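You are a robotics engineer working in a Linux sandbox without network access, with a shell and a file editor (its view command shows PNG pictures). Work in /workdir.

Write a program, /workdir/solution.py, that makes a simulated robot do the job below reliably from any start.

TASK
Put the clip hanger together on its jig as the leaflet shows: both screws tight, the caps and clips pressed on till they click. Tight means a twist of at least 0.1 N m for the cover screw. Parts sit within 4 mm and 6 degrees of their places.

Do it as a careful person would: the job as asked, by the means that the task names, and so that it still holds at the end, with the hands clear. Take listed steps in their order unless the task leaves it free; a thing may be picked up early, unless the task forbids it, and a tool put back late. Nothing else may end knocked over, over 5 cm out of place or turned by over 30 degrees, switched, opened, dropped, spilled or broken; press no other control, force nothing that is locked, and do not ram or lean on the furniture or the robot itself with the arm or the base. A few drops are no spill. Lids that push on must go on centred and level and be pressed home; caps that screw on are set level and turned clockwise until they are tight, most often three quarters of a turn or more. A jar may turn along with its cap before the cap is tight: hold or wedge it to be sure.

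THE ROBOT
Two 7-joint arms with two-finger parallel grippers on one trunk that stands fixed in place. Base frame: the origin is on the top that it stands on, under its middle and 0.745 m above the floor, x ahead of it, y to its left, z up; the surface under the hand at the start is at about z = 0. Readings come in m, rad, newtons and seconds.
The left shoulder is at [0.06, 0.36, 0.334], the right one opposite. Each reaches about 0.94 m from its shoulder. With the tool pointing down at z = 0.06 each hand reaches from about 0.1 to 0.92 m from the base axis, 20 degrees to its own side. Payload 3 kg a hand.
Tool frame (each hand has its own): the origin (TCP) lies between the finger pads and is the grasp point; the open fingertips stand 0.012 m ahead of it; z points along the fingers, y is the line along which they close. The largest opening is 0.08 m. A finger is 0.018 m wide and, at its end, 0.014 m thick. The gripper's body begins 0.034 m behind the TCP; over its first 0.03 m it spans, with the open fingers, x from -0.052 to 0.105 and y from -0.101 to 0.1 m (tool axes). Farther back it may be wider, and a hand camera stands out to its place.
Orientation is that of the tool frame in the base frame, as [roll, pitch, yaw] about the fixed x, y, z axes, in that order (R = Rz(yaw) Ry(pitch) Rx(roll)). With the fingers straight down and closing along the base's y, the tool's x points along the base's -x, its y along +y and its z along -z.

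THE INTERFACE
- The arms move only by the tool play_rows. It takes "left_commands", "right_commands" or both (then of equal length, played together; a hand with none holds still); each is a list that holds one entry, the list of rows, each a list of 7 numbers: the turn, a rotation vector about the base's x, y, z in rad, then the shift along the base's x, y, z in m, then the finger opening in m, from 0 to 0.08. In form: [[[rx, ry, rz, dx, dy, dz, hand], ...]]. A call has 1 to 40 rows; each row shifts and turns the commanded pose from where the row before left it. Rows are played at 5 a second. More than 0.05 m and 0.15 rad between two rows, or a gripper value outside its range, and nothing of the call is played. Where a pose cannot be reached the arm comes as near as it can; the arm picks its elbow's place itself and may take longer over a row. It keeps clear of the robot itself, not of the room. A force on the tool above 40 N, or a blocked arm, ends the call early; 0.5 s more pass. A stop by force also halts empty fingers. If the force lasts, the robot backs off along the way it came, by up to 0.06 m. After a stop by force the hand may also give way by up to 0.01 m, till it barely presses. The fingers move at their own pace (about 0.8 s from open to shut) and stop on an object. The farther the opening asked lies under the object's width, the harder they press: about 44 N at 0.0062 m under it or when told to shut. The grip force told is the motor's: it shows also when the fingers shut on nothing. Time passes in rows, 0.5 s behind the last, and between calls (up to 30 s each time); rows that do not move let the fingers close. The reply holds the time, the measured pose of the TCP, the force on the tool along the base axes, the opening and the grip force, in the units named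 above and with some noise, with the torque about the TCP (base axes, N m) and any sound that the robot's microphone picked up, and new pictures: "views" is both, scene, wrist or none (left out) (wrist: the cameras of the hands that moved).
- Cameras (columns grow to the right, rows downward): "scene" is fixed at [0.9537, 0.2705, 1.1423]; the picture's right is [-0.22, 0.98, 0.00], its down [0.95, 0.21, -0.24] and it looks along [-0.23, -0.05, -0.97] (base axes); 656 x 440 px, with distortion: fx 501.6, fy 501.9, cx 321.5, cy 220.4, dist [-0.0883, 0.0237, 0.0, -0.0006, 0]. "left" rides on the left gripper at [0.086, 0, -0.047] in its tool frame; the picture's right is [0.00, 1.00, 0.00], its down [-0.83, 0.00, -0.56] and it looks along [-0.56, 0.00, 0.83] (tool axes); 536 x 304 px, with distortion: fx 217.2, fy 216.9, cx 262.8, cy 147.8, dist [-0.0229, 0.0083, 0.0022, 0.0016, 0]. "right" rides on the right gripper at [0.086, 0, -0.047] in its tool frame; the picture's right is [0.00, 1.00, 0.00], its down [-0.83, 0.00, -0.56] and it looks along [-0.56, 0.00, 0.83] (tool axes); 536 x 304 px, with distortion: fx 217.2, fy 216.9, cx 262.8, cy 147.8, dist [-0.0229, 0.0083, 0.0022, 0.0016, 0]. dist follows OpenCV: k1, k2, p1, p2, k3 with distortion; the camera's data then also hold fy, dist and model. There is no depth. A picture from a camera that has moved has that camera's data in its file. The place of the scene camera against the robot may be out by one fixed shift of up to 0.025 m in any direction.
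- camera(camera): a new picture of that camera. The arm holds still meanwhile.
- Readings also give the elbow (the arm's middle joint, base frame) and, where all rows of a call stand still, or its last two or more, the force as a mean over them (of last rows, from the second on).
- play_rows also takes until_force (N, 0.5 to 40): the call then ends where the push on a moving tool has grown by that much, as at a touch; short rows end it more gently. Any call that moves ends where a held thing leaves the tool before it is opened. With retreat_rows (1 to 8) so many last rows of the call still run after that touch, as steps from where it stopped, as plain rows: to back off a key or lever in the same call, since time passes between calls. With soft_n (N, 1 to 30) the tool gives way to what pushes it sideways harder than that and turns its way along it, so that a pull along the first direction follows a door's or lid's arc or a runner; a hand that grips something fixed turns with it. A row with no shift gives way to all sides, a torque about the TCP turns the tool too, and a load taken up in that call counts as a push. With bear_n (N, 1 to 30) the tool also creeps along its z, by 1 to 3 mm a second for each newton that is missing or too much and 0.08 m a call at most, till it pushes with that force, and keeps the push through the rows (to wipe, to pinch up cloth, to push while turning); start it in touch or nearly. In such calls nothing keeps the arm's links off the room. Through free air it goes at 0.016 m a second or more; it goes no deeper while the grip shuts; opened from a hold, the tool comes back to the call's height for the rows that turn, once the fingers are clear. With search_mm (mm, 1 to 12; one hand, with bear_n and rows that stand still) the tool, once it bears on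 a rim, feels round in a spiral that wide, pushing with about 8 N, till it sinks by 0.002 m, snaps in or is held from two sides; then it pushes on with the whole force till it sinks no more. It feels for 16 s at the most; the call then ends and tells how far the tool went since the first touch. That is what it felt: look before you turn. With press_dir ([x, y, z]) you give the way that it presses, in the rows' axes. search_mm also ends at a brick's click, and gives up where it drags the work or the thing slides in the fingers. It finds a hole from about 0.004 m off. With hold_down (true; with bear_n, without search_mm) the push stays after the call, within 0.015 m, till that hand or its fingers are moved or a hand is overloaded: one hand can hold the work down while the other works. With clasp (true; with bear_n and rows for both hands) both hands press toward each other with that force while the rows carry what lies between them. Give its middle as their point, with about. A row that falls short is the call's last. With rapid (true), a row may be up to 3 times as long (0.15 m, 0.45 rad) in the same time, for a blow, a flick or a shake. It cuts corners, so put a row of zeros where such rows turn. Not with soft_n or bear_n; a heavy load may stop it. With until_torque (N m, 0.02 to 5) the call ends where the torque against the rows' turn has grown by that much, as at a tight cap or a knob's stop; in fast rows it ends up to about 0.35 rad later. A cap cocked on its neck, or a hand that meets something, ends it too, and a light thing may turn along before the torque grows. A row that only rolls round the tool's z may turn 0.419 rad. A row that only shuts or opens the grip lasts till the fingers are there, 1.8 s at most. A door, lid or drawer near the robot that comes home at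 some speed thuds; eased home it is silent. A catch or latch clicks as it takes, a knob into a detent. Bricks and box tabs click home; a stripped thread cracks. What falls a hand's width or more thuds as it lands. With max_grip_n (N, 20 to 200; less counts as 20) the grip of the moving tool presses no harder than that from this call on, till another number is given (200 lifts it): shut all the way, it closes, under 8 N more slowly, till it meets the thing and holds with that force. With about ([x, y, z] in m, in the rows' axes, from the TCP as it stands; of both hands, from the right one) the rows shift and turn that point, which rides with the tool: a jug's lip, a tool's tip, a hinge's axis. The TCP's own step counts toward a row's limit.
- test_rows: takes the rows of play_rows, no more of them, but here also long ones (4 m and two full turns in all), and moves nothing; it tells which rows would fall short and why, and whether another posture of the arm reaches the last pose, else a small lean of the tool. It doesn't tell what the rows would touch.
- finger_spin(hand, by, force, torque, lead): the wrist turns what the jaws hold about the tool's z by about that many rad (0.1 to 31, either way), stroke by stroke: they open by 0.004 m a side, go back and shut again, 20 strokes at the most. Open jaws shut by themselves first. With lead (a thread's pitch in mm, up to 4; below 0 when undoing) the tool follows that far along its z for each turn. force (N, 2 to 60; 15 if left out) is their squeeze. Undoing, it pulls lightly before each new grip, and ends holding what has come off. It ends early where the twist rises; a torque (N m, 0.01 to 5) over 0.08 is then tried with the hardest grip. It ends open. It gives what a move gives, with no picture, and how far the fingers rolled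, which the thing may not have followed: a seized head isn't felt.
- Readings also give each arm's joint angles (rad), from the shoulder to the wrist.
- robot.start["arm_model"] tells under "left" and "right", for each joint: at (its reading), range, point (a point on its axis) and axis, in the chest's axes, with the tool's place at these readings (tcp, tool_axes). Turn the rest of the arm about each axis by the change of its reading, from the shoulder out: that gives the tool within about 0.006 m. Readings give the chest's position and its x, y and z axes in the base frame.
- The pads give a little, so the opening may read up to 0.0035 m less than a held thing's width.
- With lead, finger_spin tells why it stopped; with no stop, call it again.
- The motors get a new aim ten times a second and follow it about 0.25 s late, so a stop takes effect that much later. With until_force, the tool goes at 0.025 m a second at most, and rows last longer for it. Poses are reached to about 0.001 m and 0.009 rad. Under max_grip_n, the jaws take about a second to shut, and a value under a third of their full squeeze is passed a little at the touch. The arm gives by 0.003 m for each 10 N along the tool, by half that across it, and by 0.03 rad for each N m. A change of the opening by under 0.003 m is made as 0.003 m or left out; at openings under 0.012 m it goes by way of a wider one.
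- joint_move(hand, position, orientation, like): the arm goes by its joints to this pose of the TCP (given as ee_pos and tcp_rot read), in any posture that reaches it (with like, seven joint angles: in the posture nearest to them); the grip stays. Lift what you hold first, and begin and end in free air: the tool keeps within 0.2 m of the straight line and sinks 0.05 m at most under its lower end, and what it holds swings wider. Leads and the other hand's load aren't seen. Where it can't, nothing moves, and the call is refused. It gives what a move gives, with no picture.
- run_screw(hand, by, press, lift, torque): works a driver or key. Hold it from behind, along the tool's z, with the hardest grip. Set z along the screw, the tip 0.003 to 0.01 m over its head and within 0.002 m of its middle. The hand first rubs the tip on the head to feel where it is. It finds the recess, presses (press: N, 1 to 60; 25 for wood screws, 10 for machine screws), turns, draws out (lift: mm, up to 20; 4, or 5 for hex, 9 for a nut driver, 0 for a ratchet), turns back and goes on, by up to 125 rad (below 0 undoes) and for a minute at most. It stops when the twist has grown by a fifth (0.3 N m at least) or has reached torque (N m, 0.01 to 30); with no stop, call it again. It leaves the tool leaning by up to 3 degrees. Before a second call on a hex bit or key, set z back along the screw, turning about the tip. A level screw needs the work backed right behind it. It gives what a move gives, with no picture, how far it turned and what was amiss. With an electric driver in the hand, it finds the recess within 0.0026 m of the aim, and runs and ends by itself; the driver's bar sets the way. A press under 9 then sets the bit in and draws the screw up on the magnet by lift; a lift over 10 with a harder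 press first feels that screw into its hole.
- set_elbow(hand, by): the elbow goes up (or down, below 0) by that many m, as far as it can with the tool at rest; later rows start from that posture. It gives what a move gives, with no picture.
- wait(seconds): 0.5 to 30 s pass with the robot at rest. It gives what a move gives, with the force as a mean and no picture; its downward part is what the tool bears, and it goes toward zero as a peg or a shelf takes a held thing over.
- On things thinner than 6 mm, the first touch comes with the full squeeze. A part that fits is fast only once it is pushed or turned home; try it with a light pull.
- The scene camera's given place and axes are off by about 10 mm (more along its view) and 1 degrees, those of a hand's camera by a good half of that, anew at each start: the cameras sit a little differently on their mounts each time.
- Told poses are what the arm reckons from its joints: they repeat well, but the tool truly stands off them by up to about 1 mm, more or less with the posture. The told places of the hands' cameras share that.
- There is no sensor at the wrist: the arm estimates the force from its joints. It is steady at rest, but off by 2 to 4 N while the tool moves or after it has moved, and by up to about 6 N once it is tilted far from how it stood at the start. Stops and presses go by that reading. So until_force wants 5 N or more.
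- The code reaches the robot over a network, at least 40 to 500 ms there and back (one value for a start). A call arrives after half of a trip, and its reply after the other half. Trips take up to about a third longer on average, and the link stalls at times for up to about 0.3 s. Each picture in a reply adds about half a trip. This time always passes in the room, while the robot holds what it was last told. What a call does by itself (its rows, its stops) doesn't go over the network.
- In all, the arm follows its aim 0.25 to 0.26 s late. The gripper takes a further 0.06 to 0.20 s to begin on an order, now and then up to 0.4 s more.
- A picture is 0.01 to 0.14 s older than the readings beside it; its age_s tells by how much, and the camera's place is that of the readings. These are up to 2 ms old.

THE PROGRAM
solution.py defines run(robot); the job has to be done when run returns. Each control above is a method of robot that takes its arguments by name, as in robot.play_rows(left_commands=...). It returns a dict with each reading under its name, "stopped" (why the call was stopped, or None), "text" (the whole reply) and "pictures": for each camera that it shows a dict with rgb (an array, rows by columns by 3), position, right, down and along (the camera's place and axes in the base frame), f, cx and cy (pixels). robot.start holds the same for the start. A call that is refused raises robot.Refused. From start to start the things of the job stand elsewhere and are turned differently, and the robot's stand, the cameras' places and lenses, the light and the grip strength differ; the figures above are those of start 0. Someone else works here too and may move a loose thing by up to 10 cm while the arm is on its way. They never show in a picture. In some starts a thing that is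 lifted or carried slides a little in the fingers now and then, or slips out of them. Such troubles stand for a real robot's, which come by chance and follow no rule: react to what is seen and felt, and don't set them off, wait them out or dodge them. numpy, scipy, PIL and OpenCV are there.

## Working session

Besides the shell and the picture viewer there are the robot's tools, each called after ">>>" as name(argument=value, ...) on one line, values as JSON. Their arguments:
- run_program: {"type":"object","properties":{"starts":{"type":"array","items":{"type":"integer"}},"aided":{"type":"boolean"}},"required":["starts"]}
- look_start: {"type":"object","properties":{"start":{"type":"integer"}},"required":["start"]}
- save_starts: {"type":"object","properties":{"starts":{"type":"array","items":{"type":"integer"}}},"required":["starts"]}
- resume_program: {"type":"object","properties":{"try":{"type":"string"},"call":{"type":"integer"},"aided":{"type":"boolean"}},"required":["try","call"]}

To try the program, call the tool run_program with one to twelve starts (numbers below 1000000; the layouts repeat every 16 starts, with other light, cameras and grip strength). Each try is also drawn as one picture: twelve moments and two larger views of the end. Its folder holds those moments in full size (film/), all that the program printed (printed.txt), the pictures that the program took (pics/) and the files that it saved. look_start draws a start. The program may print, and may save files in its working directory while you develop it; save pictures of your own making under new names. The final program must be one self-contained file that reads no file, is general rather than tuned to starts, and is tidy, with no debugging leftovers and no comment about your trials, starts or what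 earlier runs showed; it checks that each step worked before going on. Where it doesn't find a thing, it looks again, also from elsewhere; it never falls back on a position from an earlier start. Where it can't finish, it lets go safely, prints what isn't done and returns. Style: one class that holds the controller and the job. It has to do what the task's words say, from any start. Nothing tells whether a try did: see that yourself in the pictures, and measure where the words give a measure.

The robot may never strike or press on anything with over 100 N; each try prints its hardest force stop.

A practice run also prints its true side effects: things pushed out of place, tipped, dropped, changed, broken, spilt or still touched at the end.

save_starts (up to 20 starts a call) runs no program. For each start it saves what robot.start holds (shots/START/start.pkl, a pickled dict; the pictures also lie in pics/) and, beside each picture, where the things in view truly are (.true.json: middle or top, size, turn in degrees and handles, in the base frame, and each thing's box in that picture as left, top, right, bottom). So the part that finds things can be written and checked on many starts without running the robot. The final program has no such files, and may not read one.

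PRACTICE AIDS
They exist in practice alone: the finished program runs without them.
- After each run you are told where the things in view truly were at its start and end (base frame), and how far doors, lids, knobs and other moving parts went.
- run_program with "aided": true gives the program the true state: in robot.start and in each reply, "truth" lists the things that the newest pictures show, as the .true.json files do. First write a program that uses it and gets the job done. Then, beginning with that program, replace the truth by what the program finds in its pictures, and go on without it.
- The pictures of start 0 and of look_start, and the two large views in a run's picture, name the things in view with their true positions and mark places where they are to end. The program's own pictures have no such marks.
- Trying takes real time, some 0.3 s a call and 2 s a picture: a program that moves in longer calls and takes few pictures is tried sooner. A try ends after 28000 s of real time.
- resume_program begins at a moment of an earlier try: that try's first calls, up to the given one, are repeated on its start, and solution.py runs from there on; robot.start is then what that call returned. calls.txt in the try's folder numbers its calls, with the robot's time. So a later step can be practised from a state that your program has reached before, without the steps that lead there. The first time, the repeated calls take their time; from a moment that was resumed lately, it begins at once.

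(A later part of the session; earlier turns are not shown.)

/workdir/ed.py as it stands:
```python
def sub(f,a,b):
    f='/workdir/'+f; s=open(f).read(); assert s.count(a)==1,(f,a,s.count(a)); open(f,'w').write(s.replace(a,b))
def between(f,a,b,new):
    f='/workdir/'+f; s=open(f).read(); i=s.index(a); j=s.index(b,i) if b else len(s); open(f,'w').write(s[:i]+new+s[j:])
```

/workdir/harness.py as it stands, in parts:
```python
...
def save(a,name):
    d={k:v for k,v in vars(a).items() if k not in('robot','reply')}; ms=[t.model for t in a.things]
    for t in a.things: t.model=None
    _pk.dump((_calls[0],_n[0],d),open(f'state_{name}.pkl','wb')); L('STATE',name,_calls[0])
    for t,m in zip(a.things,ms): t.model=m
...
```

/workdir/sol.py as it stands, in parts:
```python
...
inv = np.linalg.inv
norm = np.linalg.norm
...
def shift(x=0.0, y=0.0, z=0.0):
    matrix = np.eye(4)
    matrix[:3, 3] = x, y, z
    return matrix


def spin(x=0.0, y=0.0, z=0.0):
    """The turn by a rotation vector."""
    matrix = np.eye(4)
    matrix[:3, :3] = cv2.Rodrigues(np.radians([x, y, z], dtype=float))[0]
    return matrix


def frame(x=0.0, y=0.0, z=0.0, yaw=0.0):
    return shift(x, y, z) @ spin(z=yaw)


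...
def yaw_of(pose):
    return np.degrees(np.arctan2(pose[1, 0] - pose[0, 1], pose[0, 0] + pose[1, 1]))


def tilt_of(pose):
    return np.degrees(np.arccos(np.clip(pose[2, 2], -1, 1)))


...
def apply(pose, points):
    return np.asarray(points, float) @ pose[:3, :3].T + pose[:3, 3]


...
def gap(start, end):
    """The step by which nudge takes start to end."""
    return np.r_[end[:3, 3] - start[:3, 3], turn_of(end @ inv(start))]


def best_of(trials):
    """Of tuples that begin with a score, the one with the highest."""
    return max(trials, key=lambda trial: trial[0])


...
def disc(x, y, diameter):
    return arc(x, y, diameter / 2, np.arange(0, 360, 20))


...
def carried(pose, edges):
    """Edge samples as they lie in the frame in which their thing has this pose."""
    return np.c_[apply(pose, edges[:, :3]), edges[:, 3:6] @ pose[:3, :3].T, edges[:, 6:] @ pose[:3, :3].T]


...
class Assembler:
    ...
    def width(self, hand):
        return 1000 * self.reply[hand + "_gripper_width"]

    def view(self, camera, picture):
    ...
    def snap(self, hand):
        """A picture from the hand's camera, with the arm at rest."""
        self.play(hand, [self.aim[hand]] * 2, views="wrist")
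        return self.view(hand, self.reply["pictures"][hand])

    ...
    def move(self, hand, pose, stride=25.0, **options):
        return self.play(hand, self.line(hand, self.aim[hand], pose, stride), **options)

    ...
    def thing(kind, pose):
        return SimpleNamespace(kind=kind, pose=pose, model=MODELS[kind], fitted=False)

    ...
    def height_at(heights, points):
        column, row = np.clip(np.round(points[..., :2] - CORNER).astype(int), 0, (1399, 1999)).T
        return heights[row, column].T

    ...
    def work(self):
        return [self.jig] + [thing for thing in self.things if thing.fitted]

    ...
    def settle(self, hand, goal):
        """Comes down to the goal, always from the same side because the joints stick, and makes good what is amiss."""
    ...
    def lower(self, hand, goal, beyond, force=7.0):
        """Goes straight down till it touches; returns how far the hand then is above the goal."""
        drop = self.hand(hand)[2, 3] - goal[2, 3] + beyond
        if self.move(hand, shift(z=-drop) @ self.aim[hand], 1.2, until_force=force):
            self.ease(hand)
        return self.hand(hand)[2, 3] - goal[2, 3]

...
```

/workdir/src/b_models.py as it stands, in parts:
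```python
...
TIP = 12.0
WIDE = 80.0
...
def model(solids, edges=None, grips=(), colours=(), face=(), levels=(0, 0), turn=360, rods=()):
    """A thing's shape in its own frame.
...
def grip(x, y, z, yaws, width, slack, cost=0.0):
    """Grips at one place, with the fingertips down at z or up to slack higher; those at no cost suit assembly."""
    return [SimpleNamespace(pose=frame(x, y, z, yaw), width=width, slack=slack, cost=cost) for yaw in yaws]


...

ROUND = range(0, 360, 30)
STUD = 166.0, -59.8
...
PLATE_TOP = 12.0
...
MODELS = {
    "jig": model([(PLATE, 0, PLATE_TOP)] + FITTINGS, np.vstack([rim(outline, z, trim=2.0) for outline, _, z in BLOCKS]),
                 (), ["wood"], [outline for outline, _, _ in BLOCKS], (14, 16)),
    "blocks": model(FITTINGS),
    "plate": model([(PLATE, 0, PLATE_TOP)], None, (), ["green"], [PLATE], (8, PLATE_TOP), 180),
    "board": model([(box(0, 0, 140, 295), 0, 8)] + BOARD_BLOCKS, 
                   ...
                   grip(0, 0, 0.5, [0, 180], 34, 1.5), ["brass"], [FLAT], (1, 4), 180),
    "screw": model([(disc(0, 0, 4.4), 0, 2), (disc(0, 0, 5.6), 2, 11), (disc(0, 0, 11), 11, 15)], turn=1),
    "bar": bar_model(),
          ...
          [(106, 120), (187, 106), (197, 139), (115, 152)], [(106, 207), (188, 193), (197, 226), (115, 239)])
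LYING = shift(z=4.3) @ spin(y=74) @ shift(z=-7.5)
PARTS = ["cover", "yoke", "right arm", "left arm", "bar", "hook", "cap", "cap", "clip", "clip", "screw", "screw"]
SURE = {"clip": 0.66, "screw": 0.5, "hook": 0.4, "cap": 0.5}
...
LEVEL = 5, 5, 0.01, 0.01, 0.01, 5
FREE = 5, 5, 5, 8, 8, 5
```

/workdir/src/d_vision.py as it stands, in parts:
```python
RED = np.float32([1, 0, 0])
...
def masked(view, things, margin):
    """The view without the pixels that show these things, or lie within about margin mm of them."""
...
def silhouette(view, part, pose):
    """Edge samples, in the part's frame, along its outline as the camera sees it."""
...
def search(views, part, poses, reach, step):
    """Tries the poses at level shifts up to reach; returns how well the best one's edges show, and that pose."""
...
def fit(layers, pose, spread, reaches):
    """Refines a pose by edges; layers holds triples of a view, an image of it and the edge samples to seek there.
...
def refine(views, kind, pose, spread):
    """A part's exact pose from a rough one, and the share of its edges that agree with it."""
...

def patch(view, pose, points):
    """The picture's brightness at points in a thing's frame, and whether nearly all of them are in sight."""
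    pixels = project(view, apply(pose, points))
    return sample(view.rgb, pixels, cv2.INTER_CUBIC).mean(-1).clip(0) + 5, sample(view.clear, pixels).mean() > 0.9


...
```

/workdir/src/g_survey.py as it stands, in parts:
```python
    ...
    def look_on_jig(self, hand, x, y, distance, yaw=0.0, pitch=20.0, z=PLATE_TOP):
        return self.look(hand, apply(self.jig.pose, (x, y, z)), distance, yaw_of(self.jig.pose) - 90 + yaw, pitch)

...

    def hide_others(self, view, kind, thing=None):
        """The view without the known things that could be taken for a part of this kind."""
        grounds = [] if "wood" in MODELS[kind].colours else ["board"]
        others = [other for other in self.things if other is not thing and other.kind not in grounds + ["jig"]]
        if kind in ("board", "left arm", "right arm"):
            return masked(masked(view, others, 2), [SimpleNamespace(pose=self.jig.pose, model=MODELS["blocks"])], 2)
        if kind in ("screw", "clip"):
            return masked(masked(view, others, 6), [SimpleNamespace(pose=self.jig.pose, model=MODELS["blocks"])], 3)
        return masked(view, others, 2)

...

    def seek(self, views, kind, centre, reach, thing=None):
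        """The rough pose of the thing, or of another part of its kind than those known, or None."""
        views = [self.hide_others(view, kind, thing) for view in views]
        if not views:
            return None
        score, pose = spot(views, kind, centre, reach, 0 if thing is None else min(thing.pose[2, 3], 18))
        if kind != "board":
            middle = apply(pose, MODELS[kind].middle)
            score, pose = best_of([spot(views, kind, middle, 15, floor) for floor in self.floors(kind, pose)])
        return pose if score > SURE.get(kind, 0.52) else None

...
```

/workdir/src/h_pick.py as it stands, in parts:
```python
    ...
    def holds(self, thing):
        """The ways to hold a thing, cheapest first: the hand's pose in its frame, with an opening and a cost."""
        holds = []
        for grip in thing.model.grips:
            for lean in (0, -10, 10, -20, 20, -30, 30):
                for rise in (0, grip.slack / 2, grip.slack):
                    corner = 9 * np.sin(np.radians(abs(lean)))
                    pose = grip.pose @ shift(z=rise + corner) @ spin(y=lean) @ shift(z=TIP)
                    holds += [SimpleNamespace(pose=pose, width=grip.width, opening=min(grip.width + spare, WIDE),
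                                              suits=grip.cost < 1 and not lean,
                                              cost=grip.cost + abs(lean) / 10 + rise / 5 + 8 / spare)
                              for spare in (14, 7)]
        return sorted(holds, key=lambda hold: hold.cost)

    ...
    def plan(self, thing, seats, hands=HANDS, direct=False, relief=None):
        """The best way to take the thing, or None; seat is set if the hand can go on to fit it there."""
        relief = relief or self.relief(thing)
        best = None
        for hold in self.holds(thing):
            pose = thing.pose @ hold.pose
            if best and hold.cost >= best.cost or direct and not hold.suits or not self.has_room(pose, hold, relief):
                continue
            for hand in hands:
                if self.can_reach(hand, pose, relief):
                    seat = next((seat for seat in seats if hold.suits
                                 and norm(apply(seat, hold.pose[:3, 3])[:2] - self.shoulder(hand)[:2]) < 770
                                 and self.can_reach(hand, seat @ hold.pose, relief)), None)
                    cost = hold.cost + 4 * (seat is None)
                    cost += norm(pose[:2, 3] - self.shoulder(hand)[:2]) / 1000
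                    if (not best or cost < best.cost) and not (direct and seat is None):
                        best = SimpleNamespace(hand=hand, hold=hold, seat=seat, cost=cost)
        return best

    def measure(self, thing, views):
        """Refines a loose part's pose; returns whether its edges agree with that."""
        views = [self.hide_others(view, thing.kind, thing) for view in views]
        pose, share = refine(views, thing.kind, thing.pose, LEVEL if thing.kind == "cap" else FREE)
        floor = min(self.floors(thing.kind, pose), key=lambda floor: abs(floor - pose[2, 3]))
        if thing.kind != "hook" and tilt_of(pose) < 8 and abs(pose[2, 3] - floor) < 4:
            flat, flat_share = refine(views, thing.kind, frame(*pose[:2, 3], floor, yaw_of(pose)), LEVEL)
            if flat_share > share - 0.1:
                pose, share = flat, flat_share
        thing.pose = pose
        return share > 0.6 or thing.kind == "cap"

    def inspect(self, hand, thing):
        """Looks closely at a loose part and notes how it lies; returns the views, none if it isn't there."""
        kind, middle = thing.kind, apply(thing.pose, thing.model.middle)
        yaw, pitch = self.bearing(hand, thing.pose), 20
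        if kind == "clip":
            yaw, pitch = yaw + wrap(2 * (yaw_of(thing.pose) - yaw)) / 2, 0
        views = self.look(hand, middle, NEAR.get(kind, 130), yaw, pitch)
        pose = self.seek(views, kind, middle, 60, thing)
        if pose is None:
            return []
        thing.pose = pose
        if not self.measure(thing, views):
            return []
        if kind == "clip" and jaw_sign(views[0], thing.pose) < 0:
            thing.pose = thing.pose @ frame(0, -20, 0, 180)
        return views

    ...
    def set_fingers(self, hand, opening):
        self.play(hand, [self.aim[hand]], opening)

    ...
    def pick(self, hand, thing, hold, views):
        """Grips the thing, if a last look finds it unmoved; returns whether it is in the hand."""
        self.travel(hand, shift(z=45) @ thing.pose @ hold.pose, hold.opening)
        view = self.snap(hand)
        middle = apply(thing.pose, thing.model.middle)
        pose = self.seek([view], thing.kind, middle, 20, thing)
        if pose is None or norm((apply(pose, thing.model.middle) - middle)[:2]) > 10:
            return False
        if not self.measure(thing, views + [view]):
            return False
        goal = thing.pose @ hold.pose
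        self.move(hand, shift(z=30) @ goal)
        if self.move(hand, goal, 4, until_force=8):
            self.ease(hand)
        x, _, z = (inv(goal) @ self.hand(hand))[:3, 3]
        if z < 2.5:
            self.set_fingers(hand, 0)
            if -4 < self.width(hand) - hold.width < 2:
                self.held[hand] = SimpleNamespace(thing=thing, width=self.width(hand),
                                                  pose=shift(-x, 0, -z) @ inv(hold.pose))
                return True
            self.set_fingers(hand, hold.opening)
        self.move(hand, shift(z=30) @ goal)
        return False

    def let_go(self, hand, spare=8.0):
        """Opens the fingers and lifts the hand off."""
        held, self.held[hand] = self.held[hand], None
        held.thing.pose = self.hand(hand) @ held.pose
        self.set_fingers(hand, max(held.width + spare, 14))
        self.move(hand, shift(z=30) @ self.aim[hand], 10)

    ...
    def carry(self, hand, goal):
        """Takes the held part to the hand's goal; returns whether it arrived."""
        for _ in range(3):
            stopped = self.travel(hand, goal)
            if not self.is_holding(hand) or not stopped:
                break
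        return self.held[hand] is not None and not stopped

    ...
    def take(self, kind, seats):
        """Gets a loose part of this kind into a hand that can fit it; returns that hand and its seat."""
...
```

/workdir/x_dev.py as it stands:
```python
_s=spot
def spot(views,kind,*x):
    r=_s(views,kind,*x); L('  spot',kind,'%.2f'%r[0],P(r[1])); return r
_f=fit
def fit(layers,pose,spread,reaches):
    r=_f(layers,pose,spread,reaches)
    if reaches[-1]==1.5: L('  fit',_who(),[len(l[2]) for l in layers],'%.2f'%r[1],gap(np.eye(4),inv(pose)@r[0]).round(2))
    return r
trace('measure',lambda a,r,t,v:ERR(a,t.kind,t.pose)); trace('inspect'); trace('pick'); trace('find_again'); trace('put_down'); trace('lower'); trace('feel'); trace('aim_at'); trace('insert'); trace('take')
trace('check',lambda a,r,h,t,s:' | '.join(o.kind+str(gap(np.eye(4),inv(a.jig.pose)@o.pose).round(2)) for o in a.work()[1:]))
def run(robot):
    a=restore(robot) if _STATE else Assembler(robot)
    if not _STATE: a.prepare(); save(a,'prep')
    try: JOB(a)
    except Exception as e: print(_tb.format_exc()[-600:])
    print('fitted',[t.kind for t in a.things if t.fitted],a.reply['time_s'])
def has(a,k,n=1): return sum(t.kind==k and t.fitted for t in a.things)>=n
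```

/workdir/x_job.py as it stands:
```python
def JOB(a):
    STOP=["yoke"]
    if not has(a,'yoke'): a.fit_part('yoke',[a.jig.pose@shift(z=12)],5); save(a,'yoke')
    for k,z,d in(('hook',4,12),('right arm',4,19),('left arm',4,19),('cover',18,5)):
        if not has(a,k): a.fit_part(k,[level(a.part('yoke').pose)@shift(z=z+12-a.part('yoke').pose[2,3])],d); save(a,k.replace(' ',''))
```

View /workdir/v/a.png

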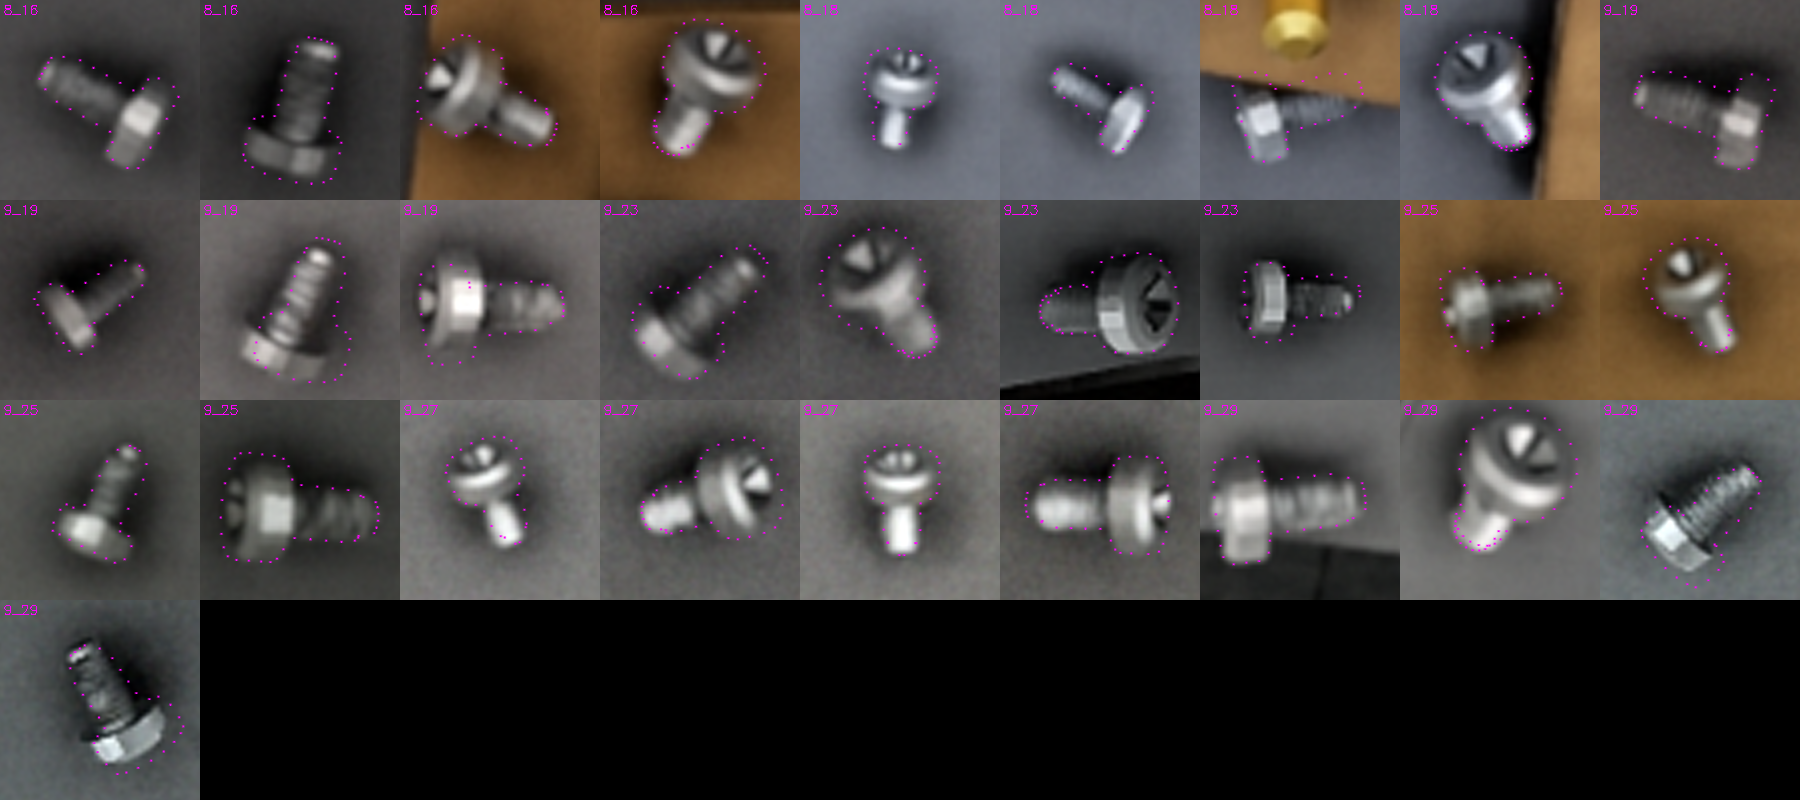

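```bash
cd /workdir && python3 - <<'E'
from ed import *
sub('src/b_models.py','''    return [SimpleNamespace(pose=frame(x, y, z, yaw), width=width, slack=slack, cost=cost) for yaw in yaws]
''','''    return [SimpleNamespace(pose=frame(x, y, z, yaw), width=width, slack=slack, cost=cost, play=2) for yaw in yaws]


def screw_model():
    """A lying screw is moved in any grip; to stand it up, the leaning fingers take its head by their tips."""
    grips = grip(3, 0, 0.5, [0, 180], 11, 2, 1) + grip(1, 0, 0.5, [30, -30, 150, -150], 14, 2, 2)
    grips += grip(0, 0, 0.5, [90, -90], 17, 2, 2) + grip(0, 0, 0.5, [60, -60, 120, -120], 17, 2, 2.5)
    for each in grips:
        each.pose, each.play = inv(LYING) @ each.pose, 8
    upright, = grip(0, 0, 13, [0], 11, 0)
    upright.pose = upright.pose @ spin(y=-29) @ shift(-4, 0, -2.3)
    return model([(disc(0, 0, 4.4), 0, 2), (disc(0, 0, 5.6), 2, 11), (disc(0, 0, 11), 11, 15)], None, grips + [upright],
                 turn=1)
''')
sub('src/b_models.py','''    "screw": model([(disc(0, 0, 4.4), 0, 2), (disc(0, 0, 5.6), 2, 11), (disc(0, 0, 11), 11, 15)], turn=1),''','''    "screw": screw_model(),''')
sub('src/b_models.py','LYING = shift(z=4.3) @ spin(y=74) @ shift(z=-7.5)\n','')
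sub('src/b_models.py','ROUND = range','LYING = shift(z=4.3) @ spin(y=74) @ shift(z=-7.5)\nROUND = range')
sub('src/h_pick.py','''                    corner = 9 * np.sin(np.radians(abs(lean)))
                    pose = grip.pose @ shift(z=rise + corner) @ spin(y=lean) @ shift(z=TIP)
                    holds += [SimpleNamespace(pose=pose, width=grip.width, opening=min(grip.width + spare, WIDE),
                                              suits=grip.cost < 1 and not lean,''','''                    corner = 4 * np.sin(np.radians(abs(lean)))
                    pose = grip.pose @ shift(z=rise + corner) @ spin(y=lean) @ shift(-5 * np.sign(lean), 0, TIP)
                    holds += [SimpleNamespace(pose=pose, width=grip.width, opening=min(grip.width + spare, WIDE),
                                              play=grip.play, suits=grip.cost < 1 and not lean,''')
sub('src/h_pick.py','''        for hold in self.holds(thing):
            pose = thing.pose @ hold.pose
''','''        for hold in self.holds(thing):
            pose = thing.pose @ hold.pose
            if thing.kind == "screw" and not hold.play > 2 and not (hold.suits and self.floors("screw", thing.pose) == [PLATE_TOP]):
                continue
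''')
between('src/h_pick.py','    def measure(','    def inspect','''    def measure(self, thing, views):
        """Refines a loose part's pose; returns whether its edges agree with that."""
        views = [self.hide_others(view, thing.kind, thing, False) for view in views]
        if thing.kind == "screw":
            middle = apply(thing.pose, thing.model.middle)
            score, thing.pose = best_of([refine_screw(views, middle, floor) for floor in self.floors("screw", thing.pose)])
            return score > 0.3
        pose, share = refine(views, thing.kind, thing.pose, LEVEL if thing.kind == "cap" else FREE)
        floor = min(self.floors(thing.kind, pose), key=lambda floor: abs(floor - pose[2, 3]))
        if thing.kind != "hook" and tilt_of(pose) < 8 and abs(pose[2, 3] - floor) < 4:
            flat, flat_share = refine(views, thing.kind, frame(*pose[:2, 3], floor, yaw_of(pose)), LEVEL)
            if flat_share > share - 0.1:
                pose, share = flat, flat_share
        thing.pose = pose
        return share > 0.55 or thing.kind == "cap"

''')
sub('src/h_pick.py','''        pose = self.seek([view], thing.kind, middle, 20, thing)
        if pose is None or norm((apply(pose, thing.model.middle) - middle)[:2]) > 10:
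            return False
        if not self.measure(thing, views + [view]):
            return False
''','''        if not self.measure(thing, [view]) or norm((apply(thing.pose, thing.model.middle) - middle)[:2]) > 6:
            return False
        self.measure(thing, views + [view])
''')
sub('src/h_pick.py','if -4 < self.width(hand) - hold.width < 2:','if -hold.play - 2 < self.width(hand) - hold.width < hold.play and self.width(hand) > 3:')
sub('src/d_vision.py','def patch(view','''def refine_screw(views, middle, floor):
    """The pose of a screw that lies near the middle, after how well its outline shows."""
    part = MODELS["screw"]
    score, pose = search(views, part, [frame(*middle[:2], floor, yaw) @ LYING for yaw in range(0, 360, 15)], 5, 0.7)
    for reaches in ((3, 2), (2, 1.5)):
        layers = [(view, view.rgb @ RED, carried(LYING, silhouette(view, part, pose))) for view in views]
        pose = fit(layers, pose @ inv(LYING), LEVEL, reaches)[0] @ LYING
    return score, pose


def patch(view''')
between('src/g_survey.py','    def hide_others','    def seek','''    def hide_others(self, view, kind, thing=None, work=True):
        """The view without the known things that could be taken for a part of this kind, the work included or not."""
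        grounds = [] if "wood" in MODELS[kind].colours else ["board"]
        others = [other for other in self.things if other is not thing and other.kind not in grounds + ["jig"]
                  and (work or not other.fitted or other.kind == kind)]
        if kind in ("board", "left arm", "right arm"):
            return masked(masked(view, others, 2), [SimpleNamespace(pose=self.jig.pose, model=MODELS["blocks"])], 2)
        if kind in ("screw", "clip"):
            return masked(masked(view, others, 6), [SimpleNamespace(pose=self.jig.pose, model=MODELS["blocks"])], 3)
        return masked(view, others, 2)

    def floors(self, kind, pose):
        """The heights on which a part may lie there: those of the table, the board, the jig's plate or the work."""
        points = apply(pose, MODELS[kind].skin)
        heights = self.height_at(self.heights([thing for thing in self.things if thing.kind in ("jig", "board")]), points)
        floors = {0.0 if height < 4 else 8.0 if height < 10 or 16.9 < height < 19 else PLATE_TOP for height in heights}
        floors |= set(self.height_at(self.heights([thing for thing in self.things if thing.fitted]), points).round()) - {0}
        return sorted(floors | {18.0} if 8 in floors and kind in ("cover", "yoke") else floors)

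''')
E
grep -n 'yaw_of(thing.pose)\|yaw_of(now)\|yaw_of(pose) - yaw_of' src/h_pick.py; cat > x_screw.py <<'E'
_JOB=JOB
def JOB(a):
    _JOB(a)
    c=a.part('cover').pose
    seats=[frame(*apply(c,(24,0,0.5)),yaw) for yaw in(0,-30,30,-60,60,-90,90)]
    hand,seat=a.take('screw',seats); save(a,'held')
    a.snap(hand); a.move(hand,shift(z=15)@a.aim[hand]); a.snap(hand)
    goal=seat@inv(a.held[hand].pose)
    for z in(30,9):
        a.carry(hand,shift(z=z)@goal); a.snap(hand)
    a.settle(hand,shift(z=7)@goal); z=a.lower(hand,goal,2,6); a.snap(hand)
    if z>2:
        a.play(hand,[a.aim[hand]]*2,bear_n=6,search_mm=3,press_dir=[0,0,-1]); a.aim[hand]=a.hand(hand); a.snap(hand)
    print(z,gap(goal,a.hand(hand)).round(1))
    a.set_fingers(hand,19); a.snap(hand); a.let_go(hand); a.snap(hand); a.look_on_jig(hand,0,0,110,z=35); save(a,'in')
E
python3 build.py x_dev.py x_job.py x_screw.py -r 19_0 leftarm
```

```text
67:            yaw, pitch = yaw + wrap(2 * (yaw_of(thing.pose) - yaw)) / 2, 0
156:                    turn = abs(wrap(yaw_of(pose) - yaw_of(now)))
resume 019_start0 call 182
```

>>> resume_program(try="019_start0", call=182, aided=true)

```text
start 0: the program ran to its end; ended at 663 s after 88 calls; force stops 0; side effects: none; picture: runs/020_start0/film.png
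truly, at the start (base frame, m): pinned yoke middle [0.85, -0.16, 0.012], turned 89.0 degrees; brass hook middle [0.473, -0.292, 0.005], turned 87.0 degrees; left hanger arm middle [0.822, 0.209, 0.017], turned 59.0 degrees; right hanger arm middle [0.734, 0.422, 0.017], turned 21.0 degrees; yoke cover middle [0.585, -0.165, 0.021], turned 180.0 degrees; cranked trouser bar middle [0.671, 0.536, 0.008], turned 180.0 degrees; cover screw middle [0.725, -0.075, 0.004], turned -48.0 degrees; cover screw middle [0.707, -0.266, 0.012], turned 18.0 degrees; domed cap middle [0.462, -0.112, 0.008], turned -164.0 degrees; trouser clip middle [0.632, 0.637, 0.007], turned 163.0 degrees; domed cap middle [0.505, 0.186, 0.008], turned -133.0 degrees; trouser clip middle [0.475, 0.336, 0.007], turned -39.0 degrees; fittings board middle [0.667, -0.205, 0.009], turned 90.0 degrees; stubby screwdriver middle [0.501, 0.636, 0.052], turned -77.0 degrees; leaflet middle [0.307, 0.21, 0.133], turned 95.0 degrees; screwdriver stand middle [0.5, 0.638, 0.019], turned 106.0 degrees
truly, at the end (base frame, m): pinned yoke middle [0.665, 0.17, 0.024], turned 90.0 degrees; brass hook middle [0.62, 0.169, 0.023], turned 90.0 degrees; left hanger arm middle [0.693, 0.073, 0.033], turned 90.0 degrees; right hanger arm middle [0.693, 0.266, 0.033], turned 90.0 degrees; yoke cover middle [0.664, 0.17, 0.033], turned -90.0 degrees; cranked trouser bar middle [0.671, 0.536, 0.008], turned 180.0 degrees; cover screw middle [0.725, -0.075, 0.004], turned -48.0 degrees; cover screw middle [0.665, 0.194, 0.036], turned -161.0 degrees; domed cap middle [0.462, -0.112, 0.008], turned -164.0 degrees; trouser clip middle [0.632, 0.637, 0.007], turned 163.0 degrees; domed cap middle [0.505, 0.186, 0.008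], turned -133.0 degrees; trouser clip middle [0.475, 0.336, 0.007], turned -39.0 degrees; fittings board middle [0.667, -0.205, 0.009], turned 90.0 degrees; leaflet middle [0.307, 0.21, 0.133], turned 95.0 degrees
-1.559617434003627 [-0.4 -0.6 -1.6  0.1 -0.2  0.3]
fitted ['yoke', 'cover', 'right arm', 'left arm', 'hook'] 662.9
```

```bash
cd /workdir && ls && wc -l src/* *.py
```

```text
ba.py
build.py
dev.py
dv.py
ed.py
harness.py
kin.py
lib0.py
lst.py
meas.py
mont.py
pics
runs
shots
sol.py
solution.py
src
start0
t1.py
t10.py
t11.py
t2.py
t3.py
t4.py
t5.py
t6.py
t7.py
t8.py
t9.py
v
x_dev.py
x_job.py
x_prep.py
x_screw.py
x_survey.py
x_tol.py
   126 src/a_geometry.py
   150 src/b_models.py
    45 src/c_camera.py
   375 src/d_vision.py
   149 src/e_robot.py
   102 src/f_plan.py
   143 src/g_survey.py
   197 src/h_pick.py
   122 src/i_fit.py
    39 ba.py
    11 build.py
    37 dev.py
    40 dv.py
     4 ed.py
    64 harness.py
    21 kin.py
    35 lib0.py
    14 lst.py
    48 meas.py
    11 mont.py
  1409 sol.py
  1518 solution.py
    10 t1.py
    36 t10.py
    18 t11.py
    13 t2.py
    12 t3.py
    17 t4.py
    13 t5.py
    19 t6.py
    57 t7.py
    14 t8.py
     5 t9.py
    17 x_dev.py
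     5 x_job.py
    18 x_prep.py
    15 x_screw.py
    56 x_survey.py
    14 x_tol.py
  4999 total
```

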